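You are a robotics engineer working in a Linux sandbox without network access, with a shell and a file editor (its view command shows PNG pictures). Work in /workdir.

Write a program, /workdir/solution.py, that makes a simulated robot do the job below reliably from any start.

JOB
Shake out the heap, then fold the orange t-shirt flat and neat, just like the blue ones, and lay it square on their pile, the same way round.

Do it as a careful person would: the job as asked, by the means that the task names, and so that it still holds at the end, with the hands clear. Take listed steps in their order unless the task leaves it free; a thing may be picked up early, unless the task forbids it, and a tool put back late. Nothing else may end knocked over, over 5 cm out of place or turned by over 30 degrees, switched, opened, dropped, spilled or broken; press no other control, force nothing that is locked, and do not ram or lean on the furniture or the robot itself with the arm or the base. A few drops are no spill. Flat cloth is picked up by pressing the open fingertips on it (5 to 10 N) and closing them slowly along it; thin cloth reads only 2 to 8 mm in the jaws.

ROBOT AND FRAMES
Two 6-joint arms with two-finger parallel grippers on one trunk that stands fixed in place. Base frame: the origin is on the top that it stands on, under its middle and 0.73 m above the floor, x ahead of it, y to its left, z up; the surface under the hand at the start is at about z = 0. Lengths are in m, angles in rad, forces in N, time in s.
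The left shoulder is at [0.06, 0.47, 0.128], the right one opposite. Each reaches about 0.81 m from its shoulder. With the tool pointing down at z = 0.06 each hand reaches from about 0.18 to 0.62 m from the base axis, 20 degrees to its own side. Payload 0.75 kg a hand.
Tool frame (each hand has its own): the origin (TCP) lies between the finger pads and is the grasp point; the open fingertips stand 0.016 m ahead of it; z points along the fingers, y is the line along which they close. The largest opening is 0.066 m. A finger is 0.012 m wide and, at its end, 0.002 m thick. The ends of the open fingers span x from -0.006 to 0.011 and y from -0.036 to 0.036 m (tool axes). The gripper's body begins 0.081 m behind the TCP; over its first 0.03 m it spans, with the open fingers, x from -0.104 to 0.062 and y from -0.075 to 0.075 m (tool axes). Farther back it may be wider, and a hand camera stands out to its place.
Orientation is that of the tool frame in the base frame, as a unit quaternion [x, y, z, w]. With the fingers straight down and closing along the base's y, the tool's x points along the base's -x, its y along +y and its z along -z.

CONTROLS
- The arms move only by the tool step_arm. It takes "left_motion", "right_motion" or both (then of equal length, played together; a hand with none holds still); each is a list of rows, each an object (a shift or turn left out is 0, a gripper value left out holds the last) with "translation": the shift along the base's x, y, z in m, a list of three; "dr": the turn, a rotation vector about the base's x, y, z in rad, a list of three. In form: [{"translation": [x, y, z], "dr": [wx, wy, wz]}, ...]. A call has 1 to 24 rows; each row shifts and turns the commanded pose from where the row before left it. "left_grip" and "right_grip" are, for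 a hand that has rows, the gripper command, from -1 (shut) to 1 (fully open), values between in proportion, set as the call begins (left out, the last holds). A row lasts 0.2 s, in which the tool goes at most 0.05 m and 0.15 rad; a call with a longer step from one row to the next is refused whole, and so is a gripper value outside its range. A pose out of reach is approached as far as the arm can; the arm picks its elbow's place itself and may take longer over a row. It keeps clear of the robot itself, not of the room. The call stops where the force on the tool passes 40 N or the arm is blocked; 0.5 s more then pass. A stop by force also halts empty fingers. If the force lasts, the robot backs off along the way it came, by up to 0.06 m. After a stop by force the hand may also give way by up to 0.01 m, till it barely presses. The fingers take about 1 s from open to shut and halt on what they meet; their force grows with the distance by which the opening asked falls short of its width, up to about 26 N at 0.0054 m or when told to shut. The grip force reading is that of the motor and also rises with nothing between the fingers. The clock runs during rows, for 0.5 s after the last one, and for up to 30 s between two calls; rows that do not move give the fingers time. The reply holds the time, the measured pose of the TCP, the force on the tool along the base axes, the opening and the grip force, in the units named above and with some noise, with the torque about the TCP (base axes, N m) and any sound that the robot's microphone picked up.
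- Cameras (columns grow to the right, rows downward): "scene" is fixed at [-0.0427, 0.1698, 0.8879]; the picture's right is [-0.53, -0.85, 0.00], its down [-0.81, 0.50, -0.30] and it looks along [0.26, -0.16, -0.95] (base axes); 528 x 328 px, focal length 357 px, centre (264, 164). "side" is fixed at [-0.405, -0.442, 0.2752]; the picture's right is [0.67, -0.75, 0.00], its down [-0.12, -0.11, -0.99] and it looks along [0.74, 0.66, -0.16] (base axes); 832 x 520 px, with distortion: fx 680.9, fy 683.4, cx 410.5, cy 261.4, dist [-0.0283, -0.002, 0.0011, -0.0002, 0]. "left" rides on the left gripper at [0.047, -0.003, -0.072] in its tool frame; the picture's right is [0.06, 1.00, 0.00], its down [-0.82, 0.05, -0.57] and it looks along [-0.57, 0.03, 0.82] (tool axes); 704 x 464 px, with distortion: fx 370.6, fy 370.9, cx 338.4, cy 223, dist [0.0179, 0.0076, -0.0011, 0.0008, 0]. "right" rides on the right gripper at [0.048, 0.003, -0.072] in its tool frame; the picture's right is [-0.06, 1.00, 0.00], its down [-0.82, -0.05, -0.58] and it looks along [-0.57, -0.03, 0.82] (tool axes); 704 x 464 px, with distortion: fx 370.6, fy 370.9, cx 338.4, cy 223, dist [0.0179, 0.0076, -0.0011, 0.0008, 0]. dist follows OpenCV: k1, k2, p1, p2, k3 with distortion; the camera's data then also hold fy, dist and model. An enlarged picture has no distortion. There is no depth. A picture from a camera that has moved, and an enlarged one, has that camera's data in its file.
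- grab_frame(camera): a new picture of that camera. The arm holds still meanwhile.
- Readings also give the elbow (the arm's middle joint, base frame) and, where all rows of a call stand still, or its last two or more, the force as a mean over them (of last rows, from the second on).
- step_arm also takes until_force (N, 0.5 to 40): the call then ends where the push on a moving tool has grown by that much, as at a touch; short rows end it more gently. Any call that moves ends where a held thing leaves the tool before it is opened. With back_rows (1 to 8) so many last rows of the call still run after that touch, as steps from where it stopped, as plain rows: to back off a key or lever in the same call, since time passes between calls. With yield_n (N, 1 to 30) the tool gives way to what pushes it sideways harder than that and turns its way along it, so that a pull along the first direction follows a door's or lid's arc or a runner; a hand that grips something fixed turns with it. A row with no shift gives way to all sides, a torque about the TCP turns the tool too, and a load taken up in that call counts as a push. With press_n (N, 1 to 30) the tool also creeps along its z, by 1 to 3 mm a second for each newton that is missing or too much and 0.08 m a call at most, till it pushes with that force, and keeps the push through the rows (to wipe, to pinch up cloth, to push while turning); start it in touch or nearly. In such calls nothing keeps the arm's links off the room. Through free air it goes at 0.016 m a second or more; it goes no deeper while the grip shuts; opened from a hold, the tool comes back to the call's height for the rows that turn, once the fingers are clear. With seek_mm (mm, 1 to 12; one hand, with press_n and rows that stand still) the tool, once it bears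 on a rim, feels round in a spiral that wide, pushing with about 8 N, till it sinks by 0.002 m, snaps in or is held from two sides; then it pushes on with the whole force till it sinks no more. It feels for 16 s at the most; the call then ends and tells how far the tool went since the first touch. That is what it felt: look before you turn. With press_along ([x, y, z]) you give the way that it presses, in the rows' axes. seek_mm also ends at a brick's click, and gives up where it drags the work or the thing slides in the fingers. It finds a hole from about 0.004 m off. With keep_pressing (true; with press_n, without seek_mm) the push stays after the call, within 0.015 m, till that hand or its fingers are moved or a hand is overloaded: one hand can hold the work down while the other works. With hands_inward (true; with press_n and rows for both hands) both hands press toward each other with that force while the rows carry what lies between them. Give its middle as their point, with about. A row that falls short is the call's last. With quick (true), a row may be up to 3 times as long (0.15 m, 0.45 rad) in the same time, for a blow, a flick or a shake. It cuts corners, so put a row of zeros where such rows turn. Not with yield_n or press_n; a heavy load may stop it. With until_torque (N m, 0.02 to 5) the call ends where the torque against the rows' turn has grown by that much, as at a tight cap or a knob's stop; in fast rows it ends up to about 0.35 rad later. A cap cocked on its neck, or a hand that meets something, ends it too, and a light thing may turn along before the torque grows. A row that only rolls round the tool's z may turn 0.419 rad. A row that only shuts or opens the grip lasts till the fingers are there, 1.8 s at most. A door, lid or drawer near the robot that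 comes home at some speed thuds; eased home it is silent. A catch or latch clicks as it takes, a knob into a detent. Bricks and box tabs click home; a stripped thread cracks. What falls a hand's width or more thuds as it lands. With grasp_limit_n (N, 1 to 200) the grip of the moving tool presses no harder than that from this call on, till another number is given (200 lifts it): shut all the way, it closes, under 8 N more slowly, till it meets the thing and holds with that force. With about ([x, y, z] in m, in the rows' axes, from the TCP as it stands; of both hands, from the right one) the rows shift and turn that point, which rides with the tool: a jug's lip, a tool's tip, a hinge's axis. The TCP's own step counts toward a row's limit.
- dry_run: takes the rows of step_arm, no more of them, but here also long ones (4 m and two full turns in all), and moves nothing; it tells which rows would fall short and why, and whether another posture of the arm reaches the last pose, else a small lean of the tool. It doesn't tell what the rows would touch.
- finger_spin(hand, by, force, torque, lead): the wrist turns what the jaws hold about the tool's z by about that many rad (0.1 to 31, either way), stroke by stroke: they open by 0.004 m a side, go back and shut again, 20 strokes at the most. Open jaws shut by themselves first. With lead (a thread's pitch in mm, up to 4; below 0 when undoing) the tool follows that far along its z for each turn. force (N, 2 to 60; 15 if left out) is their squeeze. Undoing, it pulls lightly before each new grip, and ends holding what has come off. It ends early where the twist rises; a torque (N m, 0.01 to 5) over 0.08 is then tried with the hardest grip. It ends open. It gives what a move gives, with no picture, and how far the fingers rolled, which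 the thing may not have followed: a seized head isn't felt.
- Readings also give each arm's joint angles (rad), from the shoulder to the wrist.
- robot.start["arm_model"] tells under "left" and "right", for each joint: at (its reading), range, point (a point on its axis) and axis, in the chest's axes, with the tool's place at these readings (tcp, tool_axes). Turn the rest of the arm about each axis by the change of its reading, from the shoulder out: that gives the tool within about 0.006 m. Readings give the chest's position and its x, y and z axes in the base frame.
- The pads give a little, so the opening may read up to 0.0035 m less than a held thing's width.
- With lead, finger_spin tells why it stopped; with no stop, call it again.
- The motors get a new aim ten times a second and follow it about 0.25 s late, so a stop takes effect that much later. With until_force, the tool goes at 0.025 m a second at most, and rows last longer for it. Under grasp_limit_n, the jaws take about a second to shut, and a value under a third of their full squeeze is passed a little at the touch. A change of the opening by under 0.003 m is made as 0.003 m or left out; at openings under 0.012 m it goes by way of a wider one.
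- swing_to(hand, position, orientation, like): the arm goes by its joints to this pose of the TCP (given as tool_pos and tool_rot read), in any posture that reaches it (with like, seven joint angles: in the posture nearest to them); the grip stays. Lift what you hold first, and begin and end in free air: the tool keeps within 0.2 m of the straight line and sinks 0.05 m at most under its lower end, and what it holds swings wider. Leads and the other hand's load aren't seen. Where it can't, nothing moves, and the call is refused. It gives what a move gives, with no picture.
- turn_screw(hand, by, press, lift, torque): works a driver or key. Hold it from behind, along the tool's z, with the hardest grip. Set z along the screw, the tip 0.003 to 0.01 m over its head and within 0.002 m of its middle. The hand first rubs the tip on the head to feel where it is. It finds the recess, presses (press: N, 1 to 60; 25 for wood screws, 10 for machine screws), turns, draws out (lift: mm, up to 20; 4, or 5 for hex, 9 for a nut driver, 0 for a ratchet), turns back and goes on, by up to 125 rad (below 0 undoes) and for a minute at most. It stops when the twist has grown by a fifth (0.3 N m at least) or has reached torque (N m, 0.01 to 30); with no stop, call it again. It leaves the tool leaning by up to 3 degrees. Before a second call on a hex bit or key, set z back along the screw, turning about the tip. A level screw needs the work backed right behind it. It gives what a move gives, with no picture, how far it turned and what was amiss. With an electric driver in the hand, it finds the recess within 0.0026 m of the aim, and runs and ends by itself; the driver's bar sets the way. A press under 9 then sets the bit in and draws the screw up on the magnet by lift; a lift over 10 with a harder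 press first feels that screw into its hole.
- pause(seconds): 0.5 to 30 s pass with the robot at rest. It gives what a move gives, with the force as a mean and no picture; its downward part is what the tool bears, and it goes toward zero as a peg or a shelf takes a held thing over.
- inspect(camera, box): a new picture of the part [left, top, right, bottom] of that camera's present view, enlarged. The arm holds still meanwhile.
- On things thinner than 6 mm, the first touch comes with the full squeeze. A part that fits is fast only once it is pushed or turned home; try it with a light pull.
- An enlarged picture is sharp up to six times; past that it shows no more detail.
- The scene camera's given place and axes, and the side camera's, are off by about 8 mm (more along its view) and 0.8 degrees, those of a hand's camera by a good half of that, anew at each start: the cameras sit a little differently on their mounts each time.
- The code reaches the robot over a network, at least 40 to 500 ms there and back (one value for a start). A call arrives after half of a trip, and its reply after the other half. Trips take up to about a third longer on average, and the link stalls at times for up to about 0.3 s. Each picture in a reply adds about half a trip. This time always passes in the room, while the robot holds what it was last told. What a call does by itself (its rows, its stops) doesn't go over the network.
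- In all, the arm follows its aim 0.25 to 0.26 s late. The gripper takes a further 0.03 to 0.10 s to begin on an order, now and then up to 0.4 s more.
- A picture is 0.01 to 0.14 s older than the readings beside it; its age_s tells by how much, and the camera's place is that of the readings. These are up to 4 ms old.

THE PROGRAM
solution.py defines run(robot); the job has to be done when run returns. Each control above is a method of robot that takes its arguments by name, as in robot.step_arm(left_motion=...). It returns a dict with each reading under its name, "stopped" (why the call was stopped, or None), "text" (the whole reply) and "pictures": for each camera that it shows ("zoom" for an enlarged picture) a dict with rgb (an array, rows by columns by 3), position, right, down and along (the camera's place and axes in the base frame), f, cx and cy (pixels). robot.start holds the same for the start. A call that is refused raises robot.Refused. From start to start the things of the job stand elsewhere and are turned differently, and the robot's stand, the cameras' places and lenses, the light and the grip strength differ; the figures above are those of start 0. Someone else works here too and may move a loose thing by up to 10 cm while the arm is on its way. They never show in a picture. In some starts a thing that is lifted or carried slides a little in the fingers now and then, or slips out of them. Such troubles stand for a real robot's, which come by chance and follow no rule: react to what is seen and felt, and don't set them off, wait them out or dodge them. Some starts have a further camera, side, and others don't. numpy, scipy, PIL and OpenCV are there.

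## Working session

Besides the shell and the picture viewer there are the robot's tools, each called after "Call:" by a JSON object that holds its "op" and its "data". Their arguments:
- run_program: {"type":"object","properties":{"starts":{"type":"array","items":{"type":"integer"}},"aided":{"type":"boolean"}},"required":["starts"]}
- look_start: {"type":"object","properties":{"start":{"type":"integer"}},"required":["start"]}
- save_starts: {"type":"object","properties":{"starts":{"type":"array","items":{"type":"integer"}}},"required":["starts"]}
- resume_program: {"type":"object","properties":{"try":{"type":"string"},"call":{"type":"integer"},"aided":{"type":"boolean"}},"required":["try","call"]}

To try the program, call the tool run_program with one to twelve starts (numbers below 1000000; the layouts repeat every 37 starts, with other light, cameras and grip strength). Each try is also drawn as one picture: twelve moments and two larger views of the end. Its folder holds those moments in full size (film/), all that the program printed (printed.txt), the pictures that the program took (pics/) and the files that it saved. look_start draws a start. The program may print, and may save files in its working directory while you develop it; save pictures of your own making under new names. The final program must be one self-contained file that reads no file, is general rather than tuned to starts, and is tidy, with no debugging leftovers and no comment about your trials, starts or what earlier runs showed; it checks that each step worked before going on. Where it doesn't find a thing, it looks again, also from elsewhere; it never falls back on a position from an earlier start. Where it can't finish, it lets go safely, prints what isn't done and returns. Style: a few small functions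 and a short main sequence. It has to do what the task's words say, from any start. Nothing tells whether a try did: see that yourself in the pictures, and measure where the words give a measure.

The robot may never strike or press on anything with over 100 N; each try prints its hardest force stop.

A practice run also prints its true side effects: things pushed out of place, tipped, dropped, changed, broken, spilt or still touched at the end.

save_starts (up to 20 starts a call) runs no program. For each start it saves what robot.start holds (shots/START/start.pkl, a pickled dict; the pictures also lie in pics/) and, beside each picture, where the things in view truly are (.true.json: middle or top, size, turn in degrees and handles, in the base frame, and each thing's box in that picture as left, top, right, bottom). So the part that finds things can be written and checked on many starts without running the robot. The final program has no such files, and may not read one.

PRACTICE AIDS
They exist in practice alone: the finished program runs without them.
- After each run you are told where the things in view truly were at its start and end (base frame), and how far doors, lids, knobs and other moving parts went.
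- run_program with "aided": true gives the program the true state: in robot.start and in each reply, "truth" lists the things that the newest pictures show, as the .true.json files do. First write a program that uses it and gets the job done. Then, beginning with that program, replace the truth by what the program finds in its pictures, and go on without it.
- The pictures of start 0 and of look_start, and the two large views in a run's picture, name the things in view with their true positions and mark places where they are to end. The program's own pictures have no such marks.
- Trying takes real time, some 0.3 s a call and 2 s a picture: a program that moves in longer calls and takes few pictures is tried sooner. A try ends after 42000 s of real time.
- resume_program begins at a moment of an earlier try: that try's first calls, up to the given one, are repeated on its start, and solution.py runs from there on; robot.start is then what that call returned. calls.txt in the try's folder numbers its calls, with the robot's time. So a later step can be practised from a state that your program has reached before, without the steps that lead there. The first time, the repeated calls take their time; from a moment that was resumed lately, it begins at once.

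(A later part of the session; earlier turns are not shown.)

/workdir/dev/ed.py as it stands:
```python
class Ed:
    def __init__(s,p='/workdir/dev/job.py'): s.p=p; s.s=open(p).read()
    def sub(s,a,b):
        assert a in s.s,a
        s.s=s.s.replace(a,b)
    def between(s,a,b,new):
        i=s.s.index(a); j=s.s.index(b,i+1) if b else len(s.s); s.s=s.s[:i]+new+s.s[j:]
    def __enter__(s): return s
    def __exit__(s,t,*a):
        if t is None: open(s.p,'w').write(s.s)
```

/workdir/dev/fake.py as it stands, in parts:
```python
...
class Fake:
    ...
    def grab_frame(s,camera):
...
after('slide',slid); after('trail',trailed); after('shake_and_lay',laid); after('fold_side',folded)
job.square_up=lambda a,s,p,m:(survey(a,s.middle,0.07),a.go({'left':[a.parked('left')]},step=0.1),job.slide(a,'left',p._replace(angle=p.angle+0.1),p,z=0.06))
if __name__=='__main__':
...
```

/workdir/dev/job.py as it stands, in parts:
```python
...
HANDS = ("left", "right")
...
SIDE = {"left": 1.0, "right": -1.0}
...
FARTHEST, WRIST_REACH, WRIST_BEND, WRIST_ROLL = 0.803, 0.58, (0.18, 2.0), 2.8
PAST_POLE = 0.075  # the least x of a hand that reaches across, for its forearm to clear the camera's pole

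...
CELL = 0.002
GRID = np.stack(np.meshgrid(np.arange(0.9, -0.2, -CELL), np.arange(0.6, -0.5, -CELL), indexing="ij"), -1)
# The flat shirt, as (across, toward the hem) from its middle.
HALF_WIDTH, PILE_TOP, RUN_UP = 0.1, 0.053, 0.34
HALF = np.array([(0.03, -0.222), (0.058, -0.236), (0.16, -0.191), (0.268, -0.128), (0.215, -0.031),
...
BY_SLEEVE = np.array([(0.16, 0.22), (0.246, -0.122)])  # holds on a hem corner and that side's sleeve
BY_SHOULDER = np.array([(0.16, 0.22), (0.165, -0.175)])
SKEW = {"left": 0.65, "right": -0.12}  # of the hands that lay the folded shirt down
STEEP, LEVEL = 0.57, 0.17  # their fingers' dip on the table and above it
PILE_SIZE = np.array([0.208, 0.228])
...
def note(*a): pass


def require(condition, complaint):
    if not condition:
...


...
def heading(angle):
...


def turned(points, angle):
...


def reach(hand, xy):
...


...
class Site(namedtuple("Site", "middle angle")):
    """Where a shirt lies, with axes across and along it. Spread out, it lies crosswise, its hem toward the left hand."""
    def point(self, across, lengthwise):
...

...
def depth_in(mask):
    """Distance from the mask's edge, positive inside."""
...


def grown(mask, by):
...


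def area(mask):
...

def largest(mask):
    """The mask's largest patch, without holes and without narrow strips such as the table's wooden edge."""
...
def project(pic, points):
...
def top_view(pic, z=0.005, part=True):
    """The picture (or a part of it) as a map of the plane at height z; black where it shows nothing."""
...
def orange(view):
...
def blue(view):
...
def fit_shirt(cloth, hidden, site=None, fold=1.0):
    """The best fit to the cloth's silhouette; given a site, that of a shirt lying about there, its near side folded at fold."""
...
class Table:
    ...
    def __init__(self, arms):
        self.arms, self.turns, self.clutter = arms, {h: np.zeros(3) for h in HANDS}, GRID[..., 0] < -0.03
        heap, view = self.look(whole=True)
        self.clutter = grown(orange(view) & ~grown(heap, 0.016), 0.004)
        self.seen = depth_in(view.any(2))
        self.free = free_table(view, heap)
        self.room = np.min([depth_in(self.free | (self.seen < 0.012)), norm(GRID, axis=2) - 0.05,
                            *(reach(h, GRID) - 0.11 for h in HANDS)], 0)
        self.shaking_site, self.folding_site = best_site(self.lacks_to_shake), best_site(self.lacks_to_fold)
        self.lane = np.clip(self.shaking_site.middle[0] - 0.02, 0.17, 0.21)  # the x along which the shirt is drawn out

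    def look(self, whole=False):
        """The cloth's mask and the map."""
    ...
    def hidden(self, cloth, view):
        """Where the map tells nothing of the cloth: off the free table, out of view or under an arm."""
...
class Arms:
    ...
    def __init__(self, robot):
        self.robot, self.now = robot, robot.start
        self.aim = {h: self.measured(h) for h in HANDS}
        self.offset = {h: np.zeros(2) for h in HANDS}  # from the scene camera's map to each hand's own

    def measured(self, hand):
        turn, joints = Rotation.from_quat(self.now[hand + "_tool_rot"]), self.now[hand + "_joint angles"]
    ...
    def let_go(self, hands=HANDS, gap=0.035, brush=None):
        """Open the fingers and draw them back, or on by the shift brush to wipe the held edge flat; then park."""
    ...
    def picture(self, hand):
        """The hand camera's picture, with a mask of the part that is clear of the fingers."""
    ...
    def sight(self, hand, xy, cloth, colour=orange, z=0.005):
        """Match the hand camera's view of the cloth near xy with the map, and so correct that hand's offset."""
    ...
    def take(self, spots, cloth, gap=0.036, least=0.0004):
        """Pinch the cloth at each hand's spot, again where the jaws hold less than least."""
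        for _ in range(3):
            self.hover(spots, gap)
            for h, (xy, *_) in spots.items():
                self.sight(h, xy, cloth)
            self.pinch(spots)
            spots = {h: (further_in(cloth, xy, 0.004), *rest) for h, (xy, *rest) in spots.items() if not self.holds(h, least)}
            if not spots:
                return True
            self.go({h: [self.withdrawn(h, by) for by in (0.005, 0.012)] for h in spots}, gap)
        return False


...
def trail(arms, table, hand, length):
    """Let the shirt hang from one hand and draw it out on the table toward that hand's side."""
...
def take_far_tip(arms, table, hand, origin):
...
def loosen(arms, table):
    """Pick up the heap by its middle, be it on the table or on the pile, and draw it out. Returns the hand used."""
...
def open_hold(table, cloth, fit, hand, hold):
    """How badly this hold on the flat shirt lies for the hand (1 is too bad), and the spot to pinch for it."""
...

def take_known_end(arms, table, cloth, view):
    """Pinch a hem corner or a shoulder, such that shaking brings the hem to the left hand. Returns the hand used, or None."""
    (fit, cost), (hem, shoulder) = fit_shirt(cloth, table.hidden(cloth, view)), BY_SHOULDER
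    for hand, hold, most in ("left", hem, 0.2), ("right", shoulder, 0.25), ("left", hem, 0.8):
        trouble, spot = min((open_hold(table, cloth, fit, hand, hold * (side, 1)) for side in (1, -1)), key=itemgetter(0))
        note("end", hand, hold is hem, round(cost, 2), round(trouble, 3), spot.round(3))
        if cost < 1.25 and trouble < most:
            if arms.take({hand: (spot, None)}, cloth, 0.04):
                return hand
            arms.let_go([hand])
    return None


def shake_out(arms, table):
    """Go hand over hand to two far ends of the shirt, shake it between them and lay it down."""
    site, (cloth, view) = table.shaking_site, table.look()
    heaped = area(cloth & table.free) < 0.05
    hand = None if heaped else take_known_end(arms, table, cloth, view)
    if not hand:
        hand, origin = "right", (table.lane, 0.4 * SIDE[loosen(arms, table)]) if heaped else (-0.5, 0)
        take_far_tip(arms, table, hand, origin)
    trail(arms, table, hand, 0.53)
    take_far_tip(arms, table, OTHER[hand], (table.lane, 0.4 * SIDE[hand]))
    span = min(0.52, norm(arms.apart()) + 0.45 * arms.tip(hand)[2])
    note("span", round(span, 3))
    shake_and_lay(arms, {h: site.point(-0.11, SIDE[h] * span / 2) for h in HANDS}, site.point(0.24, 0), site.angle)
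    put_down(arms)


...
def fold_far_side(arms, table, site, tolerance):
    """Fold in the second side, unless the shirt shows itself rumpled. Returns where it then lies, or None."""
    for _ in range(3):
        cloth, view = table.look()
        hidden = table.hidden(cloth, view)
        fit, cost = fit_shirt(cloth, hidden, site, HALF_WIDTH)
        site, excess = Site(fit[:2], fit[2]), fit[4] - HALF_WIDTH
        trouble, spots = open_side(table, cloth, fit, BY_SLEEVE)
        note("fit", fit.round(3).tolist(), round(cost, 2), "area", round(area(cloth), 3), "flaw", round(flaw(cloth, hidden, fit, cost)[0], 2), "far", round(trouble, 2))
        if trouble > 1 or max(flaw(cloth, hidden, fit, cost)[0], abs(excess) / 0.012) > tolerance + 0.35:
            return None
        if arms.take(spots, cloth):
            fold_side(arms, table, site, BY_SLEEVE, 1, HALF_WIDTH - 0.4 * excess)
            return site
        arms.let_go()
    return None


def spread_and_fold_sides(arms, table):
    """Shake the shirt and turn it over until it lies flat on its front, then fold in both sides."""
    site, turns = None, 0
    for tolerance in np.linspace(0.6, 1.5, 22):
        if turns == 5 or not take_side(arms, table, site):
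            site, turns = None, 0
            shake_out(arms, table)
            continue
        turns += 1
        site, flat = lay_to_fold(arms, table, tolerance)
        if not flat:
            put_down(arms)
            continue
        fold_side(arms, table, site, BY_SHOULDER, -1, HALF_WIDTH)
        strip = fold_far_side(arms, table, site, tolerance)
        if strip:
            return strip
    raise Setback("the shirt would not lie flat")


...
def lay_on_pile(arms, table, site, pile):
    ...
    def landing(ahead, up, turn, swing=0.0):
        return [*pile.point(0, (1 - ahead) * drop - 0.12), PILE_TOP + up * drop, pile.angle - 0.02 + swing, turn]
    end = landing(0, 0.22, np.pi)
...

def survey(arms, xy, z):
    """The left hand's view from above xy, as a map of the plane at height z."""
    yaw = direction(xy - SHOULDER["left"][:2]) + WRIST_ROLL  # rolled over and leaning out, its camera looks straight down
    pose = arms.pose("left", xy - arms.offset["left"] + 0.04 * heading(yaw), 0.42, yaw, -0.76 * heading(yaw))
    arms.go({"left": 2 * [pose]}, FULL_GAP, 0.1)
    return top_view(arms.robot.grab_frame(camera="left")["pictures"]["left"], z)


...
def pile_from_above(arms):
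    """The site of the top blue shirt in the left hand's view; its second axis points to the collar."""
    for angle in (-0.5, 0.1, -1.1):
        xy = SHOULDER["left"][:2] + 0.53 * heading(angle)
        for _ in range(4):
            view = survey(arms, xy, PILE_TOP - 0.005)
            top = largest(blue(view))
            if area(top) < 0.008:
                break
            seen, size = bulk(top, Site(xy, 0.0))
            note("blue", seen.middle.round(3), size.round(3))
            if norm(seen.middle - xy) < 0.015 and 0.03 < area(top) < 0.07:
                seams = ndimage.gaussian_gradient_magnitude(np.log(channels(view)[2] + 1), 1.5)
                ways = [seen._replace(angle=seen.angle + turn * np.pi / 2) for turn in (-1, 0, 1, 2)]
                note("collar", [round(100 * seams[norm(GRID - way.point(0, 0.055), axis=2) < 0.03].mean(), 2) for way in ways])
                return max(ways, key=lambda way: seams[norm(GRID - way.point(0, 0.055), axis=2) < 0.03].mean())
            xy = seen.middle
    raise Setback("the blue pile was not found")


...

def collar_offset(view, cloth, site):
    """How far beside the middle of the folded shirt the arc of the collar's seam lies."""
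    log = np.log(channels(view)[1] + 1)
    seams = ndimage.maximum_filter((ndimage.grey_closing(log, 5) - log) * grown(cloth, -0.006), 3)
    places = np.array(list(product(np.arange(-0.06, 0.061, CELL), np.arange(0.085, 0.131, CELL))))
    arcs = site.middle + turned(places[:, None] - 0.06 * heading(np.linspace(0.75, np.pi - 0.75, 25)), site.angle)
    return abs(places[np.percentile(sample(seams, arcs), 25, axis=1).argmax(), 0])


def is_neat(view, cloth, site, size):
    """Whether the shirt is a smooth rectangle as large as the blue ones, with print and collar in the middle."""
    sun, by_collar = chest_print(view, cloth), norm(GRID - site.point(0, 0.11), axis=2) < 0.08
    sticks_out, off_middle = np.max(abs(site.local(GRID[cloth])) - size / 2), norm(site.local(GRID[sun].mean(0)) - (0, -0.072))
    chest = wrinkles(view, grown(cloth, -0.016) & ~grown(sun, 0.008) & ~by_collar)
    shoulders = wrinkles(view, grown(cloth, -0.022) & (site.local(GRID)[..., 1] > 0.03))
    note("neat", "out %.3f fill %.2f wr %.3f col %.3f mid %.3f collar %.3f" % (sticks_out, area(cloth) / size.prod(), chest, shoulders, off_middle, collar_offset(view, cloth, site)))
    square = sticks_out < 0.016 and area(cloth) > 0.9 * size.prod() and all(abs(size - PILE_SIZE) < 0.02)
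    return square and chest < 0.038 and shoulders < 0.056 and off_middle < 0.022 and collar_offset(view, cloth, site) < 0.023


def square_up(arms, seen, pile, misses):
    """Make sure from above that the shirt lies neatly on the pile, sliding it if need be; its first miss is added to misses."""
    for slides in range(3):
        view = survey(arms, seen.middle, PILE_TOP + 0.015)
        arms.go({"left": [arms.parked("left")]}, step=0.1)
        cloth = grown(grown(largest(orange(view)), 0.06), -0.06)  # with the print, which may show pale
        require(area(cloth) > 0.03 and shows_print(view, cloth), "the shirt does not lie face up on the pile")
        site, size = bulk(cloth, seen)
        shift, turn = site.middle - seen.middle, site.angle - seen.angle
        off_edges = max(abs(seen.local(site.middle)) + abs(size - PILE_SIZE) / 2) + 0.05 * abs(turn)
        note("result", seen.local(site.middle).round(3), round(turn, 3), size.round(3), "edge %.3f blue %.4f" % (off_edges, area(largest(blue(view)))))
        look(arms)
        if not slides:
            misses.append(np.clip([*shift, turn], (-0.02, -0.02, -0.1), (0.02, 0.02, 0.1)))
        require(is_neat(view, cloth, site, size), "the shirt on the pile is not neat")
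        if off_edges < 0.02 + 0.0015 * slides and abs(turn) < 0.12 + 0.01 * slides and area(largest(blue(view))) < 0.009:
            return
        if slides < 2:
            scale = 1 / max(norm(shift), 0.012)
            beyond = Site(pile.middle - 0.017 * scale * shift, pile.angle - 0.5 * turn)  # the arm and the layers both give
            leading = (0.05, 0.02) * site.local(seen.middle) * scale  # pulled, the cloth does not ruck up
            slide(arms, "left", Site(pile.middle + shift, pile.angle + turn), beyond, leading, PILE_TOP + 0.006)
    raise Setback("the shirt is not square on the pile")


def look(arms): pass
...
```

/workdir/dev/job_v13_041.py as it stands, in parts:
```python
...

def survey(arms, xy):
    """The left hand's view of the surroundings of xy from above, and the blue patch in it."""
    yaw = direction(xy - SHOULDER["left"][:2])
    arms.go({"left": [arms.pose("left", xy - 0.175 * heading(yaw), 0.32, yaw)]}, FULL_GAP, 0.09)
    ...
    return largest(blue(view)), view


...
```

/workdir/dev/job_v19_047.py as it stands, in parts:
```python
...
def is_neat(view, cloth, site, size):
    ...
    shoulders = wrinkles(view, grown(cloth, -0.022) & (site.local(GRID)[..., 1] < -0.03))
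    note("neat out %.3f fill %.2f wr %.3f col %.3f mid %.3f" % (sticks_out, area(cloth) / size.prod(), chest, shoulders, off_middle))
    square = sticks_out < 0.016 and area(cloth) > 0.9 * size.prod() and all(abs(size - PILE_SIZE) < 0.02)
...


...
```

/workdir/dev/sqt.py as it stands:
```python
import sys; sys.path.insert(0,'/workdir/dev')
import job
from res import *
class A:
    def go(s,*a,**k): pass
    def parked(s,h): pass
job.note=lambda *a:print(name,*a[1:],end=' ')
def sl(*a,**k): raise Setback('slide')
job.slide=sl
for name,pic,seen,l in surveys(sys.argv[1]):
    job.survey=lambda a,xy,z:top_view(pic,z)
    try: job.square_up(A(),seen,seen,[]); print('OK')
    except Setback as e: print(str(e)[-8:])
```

```bash
cd /workdir && cat > /tmp/e1.py <<'E'
from ed import Ed
with Ed() as e:
    # 1 pile safety
    e.sub('''PAST_POLE = 0.075 ''','''STRAY = {"left": 0.012, "right": 0.025}  # how far a sighting may be off the usual; the left hand works beside the pile
PAST_POLE = 0.075 ''')
    e.sub('''  # from the scene camera's map to each hand's own
''','''  # from the scene camera's map to each hand's own
        self.sightings = {h: [] for h in HANDS}
''')
    e.sub('''                self.sight(h, xy, cloth)
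''','''                self.sight(h, xy, cloth)
                self.sightings[h].append(self.offset[h])
                usual = np.median(self.sightings[h], 0)
                if norm(self.offset[h] - usual) > STRAY[h]:
                    self.offset[h] = usual
''')
    e.sub('''        self.room = np.min([depth_in(self.free | (self.seen < 0.012)), norm(GRID, axis=2) - 0.05,
                            *(reach(h, GRID) - 0.11 for h in HANDS)], 0)
''','''        self.room = np.min([depth_in(self.free | (self.seen < 0.012)), -depth_in(blue(view) & ~grown(self.free, -0.01)) - 0.012,
                            norm(GRID, axis=2) - 0.05, *(reach(h, GRID) - 0.11 for h in HANDS)], 0)
''')
    # 2 collar
    e.between('def collar_offset','def is_neat','''def collar_offset(pic, site):
    """How far beside the middle of the folded shirt the arc of the collar's seam lies."""
    log = ndimage.gaussian_filter(np.log(pic["rgb"][..., 1] + 1.0), 0.6)
    seams = ndimage.maximum_filter(ndimage.grey_closing(log, 7) - log, 3) * ndimage.binary_erosion(orange(pic["rgb"]), iterations=3)
    guesses = np.array(list(product(np.arange(-0.06, 0.061, CELL), np.arange(0.03, 0.071, CELL), (0.046, 0.052, 0.058, 0.064))))
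    lowest, radii = guesses[:, None, :2], guesses[:, None, 2:]
    arcs = site.middle + turned(lowest + radii * ((0, 1) - heading(np.linspace(0.55, np.pi - 0.55, 31))), site.angle)
    u, v = project(pic, np.insert(arcs, 2, ON_PILE, -1)).T - 0.5
    return guesses[np.percentile(ndimage.map_coordinates(seams, (v, u), order=1), 20, axis=0).argmax(), 0]


''')
    e.sub('HALF_WIDTH, PILE_TOP, RUN_UP = 0.1, 0.053, 0.34','HALF_WIDTH, PILE_TOP, ON_PILE, RUN_UP = 0.1, 0.053, 0.068, 0.34')
    e.sub('''def survey(arms, xy, z):
    """The left hand's view from above xy, as a map of the plane at height z."""''','''def survey(arms, xy):
    """The left hand's picture from above xy."""''')
    e.sub('''    return top_view(arms.robot.grab_frame(camera="left")["pictures"]["left"], z)''','''    return arms.picture("left")''')
    e.sub('view = survey(arms, xy, PILE_TOP - 0.005)','view = top_view(survey(arms, xy), PILE_TOP - 0.005)')
    e.sub('''        view = survey(arms, seen.middle, PILE_TOP + 0.015)
        arms.go({"left": [arms.parked("left")]}, step=0.1)
''','''        pic = survey(arms, seen.middle)
        arms.go({"left": [arms.parked("left")]}, step=0.1)
        view = top_view(pic, ON_PILE)
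''')
    e.sub(''' mid %.3f collar %.3f" % (sticks_out, area(cloth) / size.prod(), chest, shoulders, off_middle, collar_offset(view, cloth, site)))''',''' mid %.3f" % (sticks_out, area(cloth) / size.prod(), chest, shoulders, off_middle))''')
    e.sub(' and off_middle < 0.022 and collar_offset(view, cloth, site) < 0.023',' and off_middle < 0.022')
    e.sub('''"edge %.3f blue %.4f" % (off_edges, area(largest(blue(view)))))''','''"edge %.3f blue %.4f collar %.3f" % (off_edges, area(largest(blue(view))), collar_offset(pic, site)))''')
    e.sub('require(is_neat(view, cloth, site, size), "the','require(is_neat(view, cloth, site, size) and abs(collar_offset(pic, site)) < 0.023, "the')
    # 3, 4
    e.between('def take_known_end','    trail(arms, table, hand, 0.53)','''def take_known_end(arms, table, cloth, view, twisted):
    """Pinch a hem corner or a sleeve, such that shaking brings the hem to the left hand. Returns the hand used, or None.

    A twisted shirt is rather hung from a sleeve, which lets its front and back fall in line."""
    fit, cost = fit_shirt(cloth, table.hidden(cloth, view))
    first, second = [("left", BY_SLEEVE[0]), ("right", SLEEVE_TOP)][::-1 if twisted else 1]
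    for (hand, hold), most in (first, 0.2), (second, 0.25), (first, 0.8):
        trouble, spot = min((open_hold(table, cloth, fit, hand, hold * (side, 1)) for side in (1, -1)), key=itemgetter(0))
        note("end", hand, twisted, round(cost, 2), round(trouble, 3), spot.round(3))
        if cost < 1.25 and trouble < most:
            if arms.take({hand: (spot, None)}, cloth, 0.04):
                return hand
            arms.let_go([hand])
    return None


def shake_out(arms, table, twisted):
    """Go hand over hand to two far ends of the shirt, shake it between them and lay it down."""
    site, (cloth, view) = table.shaking_site, table.look()
    if area(cloth & table.free) < 0.05:
        hand = loosen(arms, table)
        take_far_tip(arms, table, hand, (table.lane, 0.4 * SIDE[hand]))
    elif not (hand := take_known_end(arms, table, cloth, view, twisted)):
        hand = "right"
        take_far_tip(arms, table, hand, (-0.5, 0))
''')
    e.sub('''BY_SHOULDER = np.array([(0.16, 0.22), (0.165, -0.175)])
''','''BY_SHOULDER = np.array([(0.16, 0.22), (0.165, -0.175)])
SLEEVE_TOP = np.array([0.225, -0.138])
''')
    e.sub('''            site, turns = None, 0
            shake_out(arms, table)
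''','''            shake_out(arms, table, twisted=turns > 2)
            site, turns = None, 0
''')
    # 5
    e.sub('site, excess = Site(fit[:2], fit[2]), fit[4] - HALF_WIDTH','site, excess = Site(fit[:2], fit[2]), fit[4] - NEAR_CREASE')
    e.sub('fit_shirt(cloth, hidden, site, HALF_WIDTH)','fit_shirt(cloth, hidden, site, NEAR_CREASE)')
    e.sub('BY_SLEEVE, 1, HALF_WIDTH - 0.4 * excess)','BY_SLEEVE, 1, FAR_CREASE - 0.4 * excess)')
    e.sub('BY_SHOULDER, -1, HALF_WIDTH)','BY_SHOULDER, -1, NEAR_CREASE)')
    e.sub('HALF_WIDTH, PILE_TOP, ON_PILE, RUN_UP = 0.1, 0.053, 0.068, 0.34','NEAR_CREASE, FAR_CREASE, PILE_TOP, ON_PILE, RUN_UP = 0.096, 0.103, 0.053, 0.068, 0.34')
    # 6
    e.sub('pile.point(0, (1 - ahead) * drop - 0.12)','pile.point(0.004, (1 - ahead) * drop - 0.11)')
    e.sub('''    for slides in range(3):
        pic = survey''','''    for slides, most in enumerate((0.016, 0.02, 0.023)):
        pic = survey''')
    e.sub('off_edges < 0.02 + 0.0015 * slides and abs(turn) < 0.12 + 0.01 * slides and','off_edges < most and abs(turn) < 6 * most and')
E
PYTHONPATH=dev python3 /tmp/e1.py && grep -n "HALF_WIDTH" dev/*.py | head; python3 --version; sed -i 's/job.survey=lambda a,xy,z:top_view(pic,z)/job.survey=lambda a,xy:pic/' dev/sqt.py; sed -i 's/survey(a,s.middle,0.07)/survey(a,s.middle)/' dev/fake.py; timeout 300 python3 dev/sqt.py '049*'
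```

```text
dev/job_v10_037.py:22:HALF_WIDTH, PILE_TOP, RUN_UP = 0.102, 0.053, 0.34
dev/job_v10_037.py:650:    fold_side(arms, site, -1, HALF_WIDTH)
dev/job_v10_037.py:651:    hem_hand, fit = take_side(arms, table, site, HALF_WIDTH)
dev/job_v10_037.py:654:    fold_side(arms, site, 1, HALF_WIDTH + 0.6 * (HALF_WIDTH - fit[4]))
dev/job_v11_039.py:22:HALF_WIDTH, PILE_TOP, RUN_UP = 0.102, 0.053, 0.34
dev/job_v11_039.py:652:    fold_side(arms, site, -1, HALF_WIDTH)
dev/job_v11_039.py:653:    hem_hand, fit = take_side(arms, table, site, HALF_WIDTH)
dev/job_v11_039.py:656:    fold_side(arms, site, 1, HALF_WIDTH + 0.6 * (HALF_WIDTH - fit[4]))
dev/job_v12_040.py:22:HALF_WIDTH, PILE_TOP, RUN_UP = 0.102, 0.053, 0.34
dev/job_v12_040.py:669:    fold_side(arms, site, -1, HALF_WIDTH)
Python 3.13.15
049_261#270 [-0.001 -0.015] 0.02 [0.235 0.218] edge 0.021 blue 0.0000 collar 0.016 049_261#270 out 0.011 fill 1.01 wr 0.024 col 0.028 mid 0.020 not neat
049_267#223 [ 0.002 -0.017] 0.02 [0.193 0.225] edge 0.020 blue 0.0000 collar 0.012 049_267#223 out 0.009 fill 1.01 wr 0.024 col 0.040 mid 0.009 slide
049_267#437 [-0.007 -0.009] 0.08 [0.205 0.227] edge 0.014 blue 0.0000 collar 0.018 049_267#437 out 0.011 fill 1.00 wr 0.016 col 0.029 mid 0.004 OK
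049_268#376 [-0.014 -0.056] -0.03 [0.233 0.221] edge 0.062 blue 0.0169 collar 0.030 049_268#376 out 0.010 fill 1.00 wr 0.017 col 0.022 mid 0.023 not neat
049_269#204 [ 0.017 -0.014] 0.16 [0.198 0.216] edge 0.030 blue 0.0014 collar -0.008 049_269#204 out 0.010 fill 1.00 wr 0.021 col 0.058 mid 0.003 not neat
049_269#422 [-0.002 -0.021] 0.12 [0.217 0.219] edge 0.031 blue 0.0000 collar 0.006 049_269#422 out 0.014 fill 1.00 wr 0.033 col 0.032 mid 0.014 slide
049_269#432 [-0.001 -0.01 ] 0.16 [0.212 0.23 ] edge 0.019 blue 0.0000 collar 0.014 049_269#432 out 0.013 fill 1.00 wr 0.040 col 0.043 mid 0.016 not neat
049_270#225 [-0.012 -0.016] 0.11 [0.212 0.229] edge 0.023 blue 0.0000 collar 0.020 049_270#225 out 0.009 fill 1.00 wr 0.023 col 0.042 mid 0.008 slide
049_270#235 [-0.004 -0.007] 0.03 [0.217 0.232] edge 0.011 blue 0.0000 collar 0.014 049_270#235 out 0.011 fill 1.00 wr 0.018 col 0.032 mid 0.012 OK
049_270#439 [-0.004 -0.007] 0.02 [0.198 0.228] edge 0.010 blue 0.0000 collar 0.010 049_270#439 out 0.009 fill 1.00 wr 0.017 col 0.026 mid 0.008 OK
049_276#231 [-0.014 -0.001] 0.04 [0.22  0.225] edge 0.021 blue 0.0000 collar 0.018 049_276#231 out 0.008 fill 1.00 wr 0.020 col 0.040 mid 0.002 slide
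049_278#243 [ 0.015 -0.002] -0.13 [0.206 0.225] edge 0.023 blue 0.0000 collar 0.006 049_278#243 out 0.009 fill 1.01 wr 0.018 col 0.038 mid 0.006 slide
049_278#253 [ 0.008 -0.   ] -0.08 [0.204 0.226] edge 0.014 blue 0.0000 collar -0.006 049_278#253 out 0.010 fill 1.01 wr 0.015 col 0.039 mid 0.011 OK
049_280#225 [-0.015 -0.025] 0.0 [0.199 0.223] edge 0.028 blue 0.0019 collar 0.016 049_280#225 out 0.013 fill 1.00 wr 0.027 col 0.035 mid 0.003 slide
049_280#235 [-0.005 -0.005] 0.02 [0.204 0.222] edge 0.010 blue 0.0000 collar 0.018 049_280#235 out 0.012 fill 1.01 wr 0.026 col 0.029 mid 0.007 OK
049_285#176 [-0.018 -0.02 ] 0.12 [0.228 0.226] edge 0.034 blue 0.0025 collar 0.000 049_285#176 out 0.013 fill 0.99 wr 0.032 col 0.053 mid 0.018 not neat
049_287#211 [-0.012 -0.006] -0.03 [0.205 0.227] edge 0.015 blue 0.0000 collar 0.016 049_287#211 out 0.011 fill 1.01 wr 0.014 col 0.021 mid 0.001 OK
049_287#453 [-0.002 -0.007] -0.02 [0.208 0.217] edge 0.014 blue 0.0000 collar 0.006 049_287#453 out 0.016 fill 1.00 wr 0.019 col 0.023 mid 0.012 not neat
049_291#179 [-0.002 -0.017] -0.05 [0.218 0.216] edge 0.025 blue 0.0000 collar 0.020 049_291#179 out 0.009 fill 1.00 wr 0.020 col 0.030 mid 0.022 not neat
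049_291#361 [ 0.002 -0.015] 0.13 [0.192 0.209] edge 0.030 blue 0.0015 collar 0.010 049_291#361 out 0.008 fill 1.00 wr 0.018 col 0.029 mid 0.007 slide
049_291#371 [-0.003  0.005] 0.06 [0.19  0.208] edge 0.018 blue 0.0000 collar 0.012 049_291#371 out 0.009 fill 1.00 wr 0.017 col 0.032 mid 0.010 slide
```

```bash
cd /workdir && cat > /tmp/sw.py <<'E'
import glob,re,numpy as np
R=[]
for r in sorted(glob.glob('runs/04[6-9]*')):
    first=False;k=0
    for l in open(r+'/log.txt'):
        if 'BLUE' in l and not k: bl=l.strip()[5:]
        if l.startswith('pile'): pl=l.strip()
        if l.startswith('span 0.1') or l.startswith('span 0.2'): sp=l.strip()
        if l.startswith('short'): s=float(l.split()[1]); first=True; k+=1
        if l.startswith('result') and first:
            first=False; R.append((s,r[5:].replace('start',''),k,re.sub(' +',' ',l.strip()[7:60]),sp,re.sub(' +',' ',pl)[:26],bl))
for x in sorted(R): print(*x)
E
python3 /tmp/sw.py
```

```text
0.0 046_148 1 [-0.022 -0.001] 0.04 [0.212 0.227] out 0.014 fill 1.0 span 0.168 0.169 0.07 pile [0.485 0.157] 59.8 se [[0.492, 0.158, 0.043], 62.0]
0.0 046_165 1 [-0.014 0.005] 0.07 [0.218 0.212] out 0.018 fill 1.0 span 0.158 0.162 -0.04 pile [0.492 0.18 ] 50.4 se [[0.498, 0.176, 0.043], 53.0]
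0.0 046_178 1 [0.006 0.004] 0.17 [0.187 0.226] out 0.012 fill 1.00  span 0.141 0.173 0.06 pile [0.491 0.185] 30.8 se [[0.499, 0.174, 0.043], 33.0]
0.0 047_191 1 [0.001 0.046] 0.16 [0.23 0.228] edge 0.054 blue 0.00 span 0.189 0.16 -0.02 pile [0.565 0.221] 42.2 se [[0.557, 0.228, 0.043], 43.0]
0.0 047_194 1 [0.003 0.036] 0.12 [0.203 0.223] edge 0.045 blue 0.01 span 0.162 0.163 -0.05 pile [0.423 0.109] 53.9 se [[0.409, 0.068, 0.043], 53.0]
0.0 047_197 1 [0. 0.004] 0.14 [0.203 0.22 ] edge 0.015 blue 0.00 span 0.147 0.159 -0.02 pile [0.497 0.18 ] 35.5 se [[0.504, 0.17, 0.043], 37.0]
0.0 047_200 1 [0.003 0.005] -0.05 [0.223 0.224] edge 0.013 blue 0.0 span 0.164 0.165 -0.02 pile [0.56 0.246] 55.6 see [[0.564, 0.241, 0.043], 56.0]
0.0 047_210 1 [ 0.005 -0.006] 0.01 [0.206 0.223] edge 0.009 blue 0. span 0.147 0.161 -0.04 pile [0.492 0.192] 44.6 se [[0.504, 0.179, 0.043], 48.0]
0.0 047_216 1 [-0.013 -0.001] -0.21 [0.203 0.232] edge 0.026 blue 0 span 0.145 0.171 -0.01 pile [0.449 0.132] 30.7 se [[0.457, 0.133, 0.043], 33.0]
0.0 048_226 1 [0.01 0.001] -0.04 [0.22 0.221] edge 0.018 blue 0.0 span 0.152 0.172 -0.03 pile [0.503 0.185] 49.6 se [[0.508, 0.178, 0.043], 52.0]
0.0 048_231 1 [-0.011 0.008] -0.19 [0.232 0.229] edge 0.033 blue 0 span 0.164 0.17 -0.01 pile [0.422 0.112] 52.2 se [[0.425, 0.111, 0.043], 56.0]
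0.0 048_238 1 [-0.018 0.014] -0.1 [0.221 0.216] edge 0.029 blue 0. span 0.179 0.16 -0.01 pile [0.55 0.24] 49.7 seen [[0.546, 0.241, 0.043], 53.0]
0.0 048_245 1 [0.003 0.021] 0.05 [0.229 0.225] edge 0.025 blue 0.00 span 0.164 0.167 0.05 pile [0.585 0.233] 54.6 se [[0.572, 0.238, 0.043], 54.0]
0.0 048_246 1 [-0.007 -0.003] 0.01 [0.216 0.226] edge 0.011 blue 0. span 0.162 0.173 -0.02 pile [0.477 0.193] 37.6 se [[0.488, 0.189, 0.043], 40.0]
0.0 048_249 1 [ 0.001 -0.003] 0.04 [0.229 0.219] edge 0.013 blue 0. span 0.178 0.169 -0.02 pile [0.54 0.245] 45.0 see [[0.554, 0.235, 0.043], 47.0]
0.0 049_268 1 [-0.014 -0.056] -0.03 [0.233 0.221] edge 0.062 blue 0 span 0.163 0.165 -0.04 pile [0.523 0.066] 58.5 se [[0.529, 0.066, 0.044], 60.0]
0.0 049_276 1 [-0.014 -0.001] 0.04 [0.22 0.225] edge 0.021 blue 0. span 0.177 0.166 0.01 pile [0.487 0.175] 51.0 se [[0.498, 0.175, 0.043], 53.0]
0.0 049_278 1 [ 0.015 -0.002] -0.13 [0.206 0.225] edge 0.023 blue 0 span 0.166 0.168 0.05 pile [0.502 0.187] 57.2 se [[0.506, 0.177, 0.043], 60.0]
0.0 049_285 1 [-0.018 -0.019] 0.12 [0.228 0.226] edge 0.034 blue 0. span 0.169 0.161 0.03 pile [0.551 0.223] 59.1 se [[0.554, 0.233, 0.043], 60.0]
0.0 049_291 1 [-0.003 -0.017] -0.05 [0.218 0.216] edge 0.025 blue 0 span 0.188 0.168 -0.07 pile [0.563 0.24 ] 37.7 se [[0.561, 0.242, 0.043], 40.0]
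0.002 047_203 1 [0.006 0.019] 0.02 [0.225 0.253] edge 0.033 blue 0.00 span 0.184 0.17 0.01 pile [0.555 0.256] 45.5 se [[0.552, 0.254, 0.043], 47.0]
0.004 047_207 1 [-0.003 0.008] 0.14 [0.202 0.228] edge 0.015 blue 0. span 0.165 0.167 0.01 pile [0.542 0.252] 42.8 se [[0.549, 0.246, 0.043], 44.0]
0.004 049_267 1 [ 0.001 -0.017] 0.02 [0.193 0.225] edge 0.020 blue 0. span 0.164 0.165 -0.02 pile [0.561 0.243] 43.9 se [[0.56, 0.239, 0.043], 46.0]
0.011 046_155 1 [ 0.063 -0.129] 0.32 [0.167 0.199] out 0.010 fill 1.0 span 0.147 0.167 -0.01 pile [0.542 0.256] 46.7 se [[0.554, 0.253, 0.043], 49.0]
0.011 049_267 2 [-0.007 -0.008] 0.08 [0.205 0.227] edge 0.013 blue 0. span 0.158 0.171 -0.0 pile [0.561 0.243] 43.4 se [[0.56, 0.239, 0.043], 46.0]
0.011 049_287 2 [-0.002 -0.007] -0.02 [0.208 0.217] edge 0.014 blue 0 span 0.178 0.163 -0.02 pile [0.559 0.25 ] 39.5 se [[0.559, 0.243, 0.043], 42.0]
0.011 049_291 2 [ 0.002 -0.015] 0.13 [0.192 0.209] edge 0.030 blue 0. span 0.161 0.158 0.01 pile [0.563 0.24 ] 38.1 se [[0.561, 0.242, 0.043], 40.0]
0.012 049_270 1 [-0.012 -0.017] 0.11 [0.212 0.229] edge 0.023 blue 0. span 0.166 0.166 -0.01 pile [0.56 0.243] 36.5 see [[0.563, 0.24, 0.043], 38.0]
0.015 047_188 1 [-0.005 0.037] 0.2 [0.212 0.227] edge 0.047 blue 0.0 span 0.146 0.167 0.05 pile [0.554 0.249] 45.2 se [[0.555, 0.255, 0.043], 45.0]
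0.015 049_287 1 [-0.011 -0.006] -0.03 [0.205 0.227] edge 0.014 blue 0 span 0.174 0.173 0.04 pile [0.559 0.251] 39.1 se [[0.559, 0.243, 0.043], 42.0]
0.021 046_161 1 [ 0.018 -0.011] 0.01 [0.192 0.21 ] out 0.009 fill 1.0 span 0.148 0.159 -0.02 pile [0.559 0.263] 47.8 se [[0.561, 0.257, 0.043], 49.0]
0.023 046_182 1 [ 0.014 -0.013] 0.07 [0.214 0.215] out 0.015 fill 1.0 span 0.17 0.167 0.03 pile [0.562 0.259] 37.8 se [[0.575, 0.244, 0.043], 39.0]
0.025 049_261 1 [-0.002 -0.015] 0.02 [0.235 0.218] edge 0.021 blue 0. span 0.199 0.171 -0.01 pile [0.548 0.261] 26.6 se [[0.554, 0.258, 0.043], 28.0]
0.026 046_169 1 [-0.028 0.004] 0.04 [0.211 0.215] out 0.019 fill 1.0 span 0.15 0.161 -0.02 pile [0.55 0.253] 30.3 see [[0.565, 0.249, 0.043], 30.0]
0.028 049_280 1 [-0.015 -0.025] 0.0 [0.199 0.223] edge 0.028 blue 0.0 span 0.163 0.173 -0.02 pile [0.561 0.242] 27.2 se [[0.565, 0.249, 0.043], 30.0]
0.032 046_153 1 [0.005 0.02 ] 0.14 [0.203 0.226] out 0.010 fill 1.00  span 0.144 0.168 0.02 pile [0.556 0.252] 33.2 se [[0.555, 0.254, 0.043], 34.0]
0.035 049_270 2 [-0.004 -0.007] 0.02 [0.198 0.228] edge 0.010 blue 0. span 0.141 0.169 -0.02 pile [0.56 0.243] 37.1 see [[0.563, 0.24, 0.043], 38.0]
0.038 049_269 2 [-0.002 -0.021] 0.12 [0.217 0.219] edge 0.031 blue 0. span 0.173 0.161 -0.0 pile [0.569 0.246] 20.2 se [[0.573, 0.246, 0.043], 22.0]
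0.041 046_150 1 [0.004 0.001] 0.06 [0.22 0.226] out 0.008 fill 1.01  span 0.159 0.165 0.0 pile [0.554 0.262] 25.6 se [[0.554, 0.258, 0.043], 28.0]
0.044 049_269 1 [ 0.017 -0.014] 0.16 [0.198 0.216] edge 0.030 blue 0. span 0.162 0.164 -0.01 pile [0.569 0.248] 19.7 se [[0.573, 0.246, 0.043], 22.0]
0.049 046_158 1 [0.01 0.02] 0.23 [0.222 0.208] out 0.012 fill 0.98 wr span 0.159 0.171 -0.03 pile [0.571 0.249] 19.6 se [[0.573, 0.246, 0.043], 22.0]
```

```bash
cd /workdir && timeout 500 python3 -u dev/fake.py 22r 9r 1r
```

```text
Done: the orange shirt lies folded on the pile.
22r t 271.8 cpu 9 [] 0 []
Done: the orange shirt lies folded on the pile.
9r t 262.4 cpu 9 [] 9 [(215.7, 'l', 'ROLL', np.float64(2.98)), (224.1, 'l', 'ROLL', np.float64(3.01))]
Setback: the blue pile was not found
Setback: the blue pile was not foundTraceback (most recent call last):
  File "/workdir/dev/fake.py", line 75, in <module>
    f=Fake(int(n.rstrip('lr'))); f.site=Site(np.zeros(2),0); f.variant=int(n[-1]=='r'); t=time.time(); job.run(f)
                                                                                                       ~~~~~~~^^^
  File "/workdir/dev/job.py", line 1191, in run
    site = fold_in_half(arms, table, spread_and_fold_sides(arms, table))
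                                     ~~~~~~~~~~~~~~~~~~~~~^^^^^^^^^^^^^
  File "/workdir/dev/job.py", line 847, in spread_and_fold_sides
    fold_side(arms, table, site, BY_SHOULDER, -1, NEAR_CREASE)
    ~~~~~~~~~^^^^^^^^^^^^^^^^^^^^^^^^^^^^^^^^^^^^^^^^^^^^^^^^^
  File "/workdir/dev/fake.py", line 54, in w
    def w(*a,**k): r=f(*a,**k); fn(*a,**k); return r
                     ~^^^^^^^^
  File "/workdir/dev/job.py", line 803, in fold_side
    arms.carry(paths, step=0.045)
    ~~~~~~~~~~^^^^^^^^^^^^^^^^^^^
  File "/workdir/dev/job.py", line 493, in carry
    self.go(paths, **options)
    ~~~~~~~^^^^^^^^^^^^^^^^^^
  File "/workdir/dev/job.py", line 483, in go
    self.call({h: rows[h][i:i + 24] for h in paths}, {h: poses[h][:i + 25][-1] for h in paths}, gap, **options)
    ~~~~~~~~~^^^^^^^^^^^^^^^^^^^^^^^^^^^^^^^^^^^^^^^^^^^^^^^^^^^^^^^^^^^^^^^^^^^^^^^^^^^^^^^^^^^^^^^^^^^^^^^^^^
  File "/workdir/dev/job.py", line 459, in call
    self.now = self.robot.step_arm(**{h + "_motion": r for h, r in rows.items()}, **grips, **options)
               ~~~~~~~~~~~~~~~~~~~^^^^^^^^^^^^^^^^^^^^^^^^^^^^^^^^^^^^^^^^^^^^^^^^^^^^^^^^^^^^^^^^^^^
  File "/workdir/dev/fake.py", line 19, in step_arm
    assert s.s['time_s']<400
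           ^^^^^^^^^^^^^^^^^
AssertionError
```

```bash
cd /workdir && for r in 045 046 047; do f=$(ls -d runs/${r}_* | head -1); echo $f; grep -n "swing\|short\b" $f/solution.py; done; grep -h "^short" runs/04[0-5]*/log.txt | sort | tail; cat > /tmp/o.py <<'E'
import sys; sys.path.insert(0,'/workdir/dev')
from fake import *
f=Fake(1); print(area(largest(blue(f.bg))))
f=Fake(22); print(area(largest(blue(f.bg))))
E
python3 /tmp/o.py; dev/lg2 049_269 171 207 200
```

```text
runs/045_start113
452:        require(all(norm((ends[h] - self.aim[h])[:2]) < 0.03 for h in ends), "an arm fell short of its aim")
919:    """Grip all layers at both sides of the folded shirt, just short of its hem. Returns each hand's distance from the fold."""
976:        for rest in (0, -1, -1):  # a stretched arm may cut a move short
986:    def landing(ahead, up, turn, swing=0.0):
987:        return [*pile.point(0, 0.12 + (ahead - 1) * drop), PILE_TOP + up * drop, pile.angle + 0.03 + swing, turn]
989:    short = norm(shortfall(*end))  # the left hand makes up for it alone, which swings the shirt back
990:    swing = 2.5 * short * (short > 0.015)
991:    note("short", round(short, 3))
995:    arms.settle(lead([landing(1.08, 0.95, 2), landing(0.6, 0.7, 2.4, swing / 2), landing(0.2, 0.45, 2.9, swing), landing(0, 0.22, np.pi, swing)]))
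997:    if swing:
1003:    arms.slip_out(["left"] if swing else HANDS, PILE_TOP + 0.058, RELEASE)
runs/046_start148
464:        require(all(norm((ends[h] - self.aim[h])[:2]) < 0.03 for h in ends), "an arm fell short of its aim")
930:    """Grip all layers at both sides of the folded shirt, just short of its hem. Returns each hand's distance from the fold."""
987:        for rest in (0, -1, -1):  # a stretched arm may cut a move short
997:    def landing(ahead, up, turn, swing=0.0):
998:        return [*pile.point(0, 0.12 + (ahead - 1) * drop), PILE_TOP + up * drop, pile.angle + 0.03 + swing, turn]
1000:    short = norm(shortfall(*end))  # the left hand makes up for it alone, which swings the shirt back
1001:    swing = 2.5 * short * (short > 0.015)
1002:    note("short", round(short, 3))
1006:    arms.settle(lead([landing(1.08, 0.95, 2), landing(0.6, 0.7, 2.4, swing / 2), landing(0.2, 0.45, 2.9, swing), landing(0, 0.33 if swing else 0.22, np.pi, swing)]))
1008:    if swing:
1014:    arms.slip_out(["left"] if swing else HANDS, PILE_TOP + 0.058, RELEASE)
runs/047_start188
469:        require(all(norm((ends[h] - self.aim[h])[:2]) < 0.03 for h in ends), "an arm fell short of its aim")
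935:    """Grip all layers at both sides of the folded shirt, just short of its hem. Returns each hand's distance from the fold."""
993:        for rest in (0, -1, -1):  # a stretched arm may cut a move short
1003:    def landing(ahead, up, turn, swing=0.0):
1004:        return [*pile.point(0, 0.12 + (ahead - 1) * drop), PILE_TOP + up * drop, pile.angle - 0.02 + swing, turn]
1006:    short = norm(shortfall(*end))  # the left hand makes up for it alone, which swings the shirt back
1007:    swing = 2.5 * short * (short > 0.015)
1008:    note("short", round(short, 3))
1018:    arms.settle(lead([landing(1.08, 0.95, 2.05), landing(0.6, 0.7, 2.4, swing / 2), landing(0.2, 0.45, 2.9, swing), landing(0, 0.33 if swing else 0.22, np.pi, swing)]))
1020:    if swing:
1026:    arms.slip_out(["left"] if swing else HANDS, PILE_TOP + 0.058)
short 0.0
short 0.0
short 0.003
short 0.006
short 0.007
short 0.016
short 0.041
short 0.059
0.02426
0.050524
171 l=20 press_n=5 L[0.247,0.056,0.086] F[7.3,-12.4,-6.8] q=2.2 n=34 g=0.0064
span 0.162 0.164 -0.01
short 0.044
174 l=14 r=14 L[0.259,0.045,0.278] F[-7.6,7.2,-7.2] q=2.2 n=34 g=0.0061 R[0.244,-0.130,0.257] F[2.3,0.1,-7.3] q=-2.1 n=31 g=0.0081
177 l=12 r=12 L[0.667,0.178,0.260] F[-21.5,4.4,-5.2] q=1.3 n=33 g=0.0061 R[0.523,0.108,0.254] F[-13.9,-17.2,-4.2] q=-0.4 n=31 g=0.0078
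180 l=14 r=14 L[0.675,0.183,0.250] F[-24.8,3.6,-0.1] q=0.0 n=33 g=0.0061 R[0.527,0.109,0.258] F[5.2,3.9,4.5] q=-2.3 n=30 g=0.0081
183 l=14 r=14 L[0.686,0.151,0.221] F[-3.1,1.0,-6.4] q=1.2 n=33 g=0.0061 R[0.536,0.086,0.219] F[9.7,11.8,-4.6] q=0.5 n=30 g=0.0078
184 l=2 r=2 L[0.681,0.152,0.241] F[-2.6,-1.0,-6.6] q=1.2 n=34 g=0.0061 R[0.530,0.083,0.235] F[4.5,4.0,-5.0] q=0.4 n=30 g=0.0078
185 l=2 r=2 L[0.681,0.156,0.258] F[-5.7,0.0,-8.2] q=1.2 n=33 g=0.0061 R[0.530,0.085,0.257] F[0.5,-3.0,-5.7] q=0.3 n=30 g=0.0078
186 l=2 r=2 L[0.681,0.157,0.258] F[16.5,-4.8,0.6] q=1.2 n=33 g=0.0061 R[0.530,0.085,0.255] F[13.4,20.1,0.9] q=0.3 n=30 g=0.0078
189 l=12 r=12 L[0.608,0.299,0.113] F[-5.1,-1.0,2.5] q=-0.3 n=33 g=0.0061 R[0.461,0.204,0.107] F[-5.8,-10.5,2.4] q=-1.5 n=30 g=0.0078
190 l=2 r=2 L[0.607,0.304,0.112] F[4.5,-1.5,2.6] q=-0.3 n=33 g=0.0061 R[0.459,0.209,0.110] F[-11.9,-22.5,0.0] q=-1.4 n=30 g=0.0078
193 r=2 R[0.458,0.209,0.101] F[8.1,12.1,1.9] q=-1.4 n=30 g=0.0078
194 r=7 r=-0.18 R[0.419,0.149,0.114] F[11.6,15.9,-3.8] q=-1.5 n=0 g=0.0267
195 r=15 r=-0.18 Q R[0.291,-0.419,0.199] F[10.4,2.8,2.6] q=-0.0 n=0 g=0.0267
196 l=3 L[0.625,0.324,0.103] F[-8.2,-0.9,0.9] q=-0.4 n=32 g=0.0061
197 l=2 L[0.627,0.329,0.092] F[-24.5,-3.8,2.6] q=-0.4 n=33 g=0.0061
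200 l=2 L[0.627,0.330,0.094] F[24.6,1.7,-4.0] q=-0.4 n=33 g=0.0061
201 l=7 l=-0.18 L[0.630,0.406,0.120] F[-1.1,-0.9,-6.2] q=-0.5 n=0 g=0.027
202 l=11 l=-0.18 Q L[0.296,0.413,0.203] F[8.0,-2.6,3.6] q=0.0 n=0 g=0.027
203 l=11 l=1.0 Q L[0.532,0.273,0.435] F[-17.8,4.6,-18.0] q=2.7 n=0 g=0.0661
205 l=10 Q L[0.295,0.416,0.204] F[8.9,-2.6,3.3] q=0.0 n=0 g=0.0661
result [ 0.017 -0.014] 0.16 [0.198 0.216] edge 0.030 blue 0.0014
neat out 0.010 fill 1.00 wr 0.021 col 0.058 mid 0.003 collar 0.006
SETBACK the shirt on the pile is not neat
```

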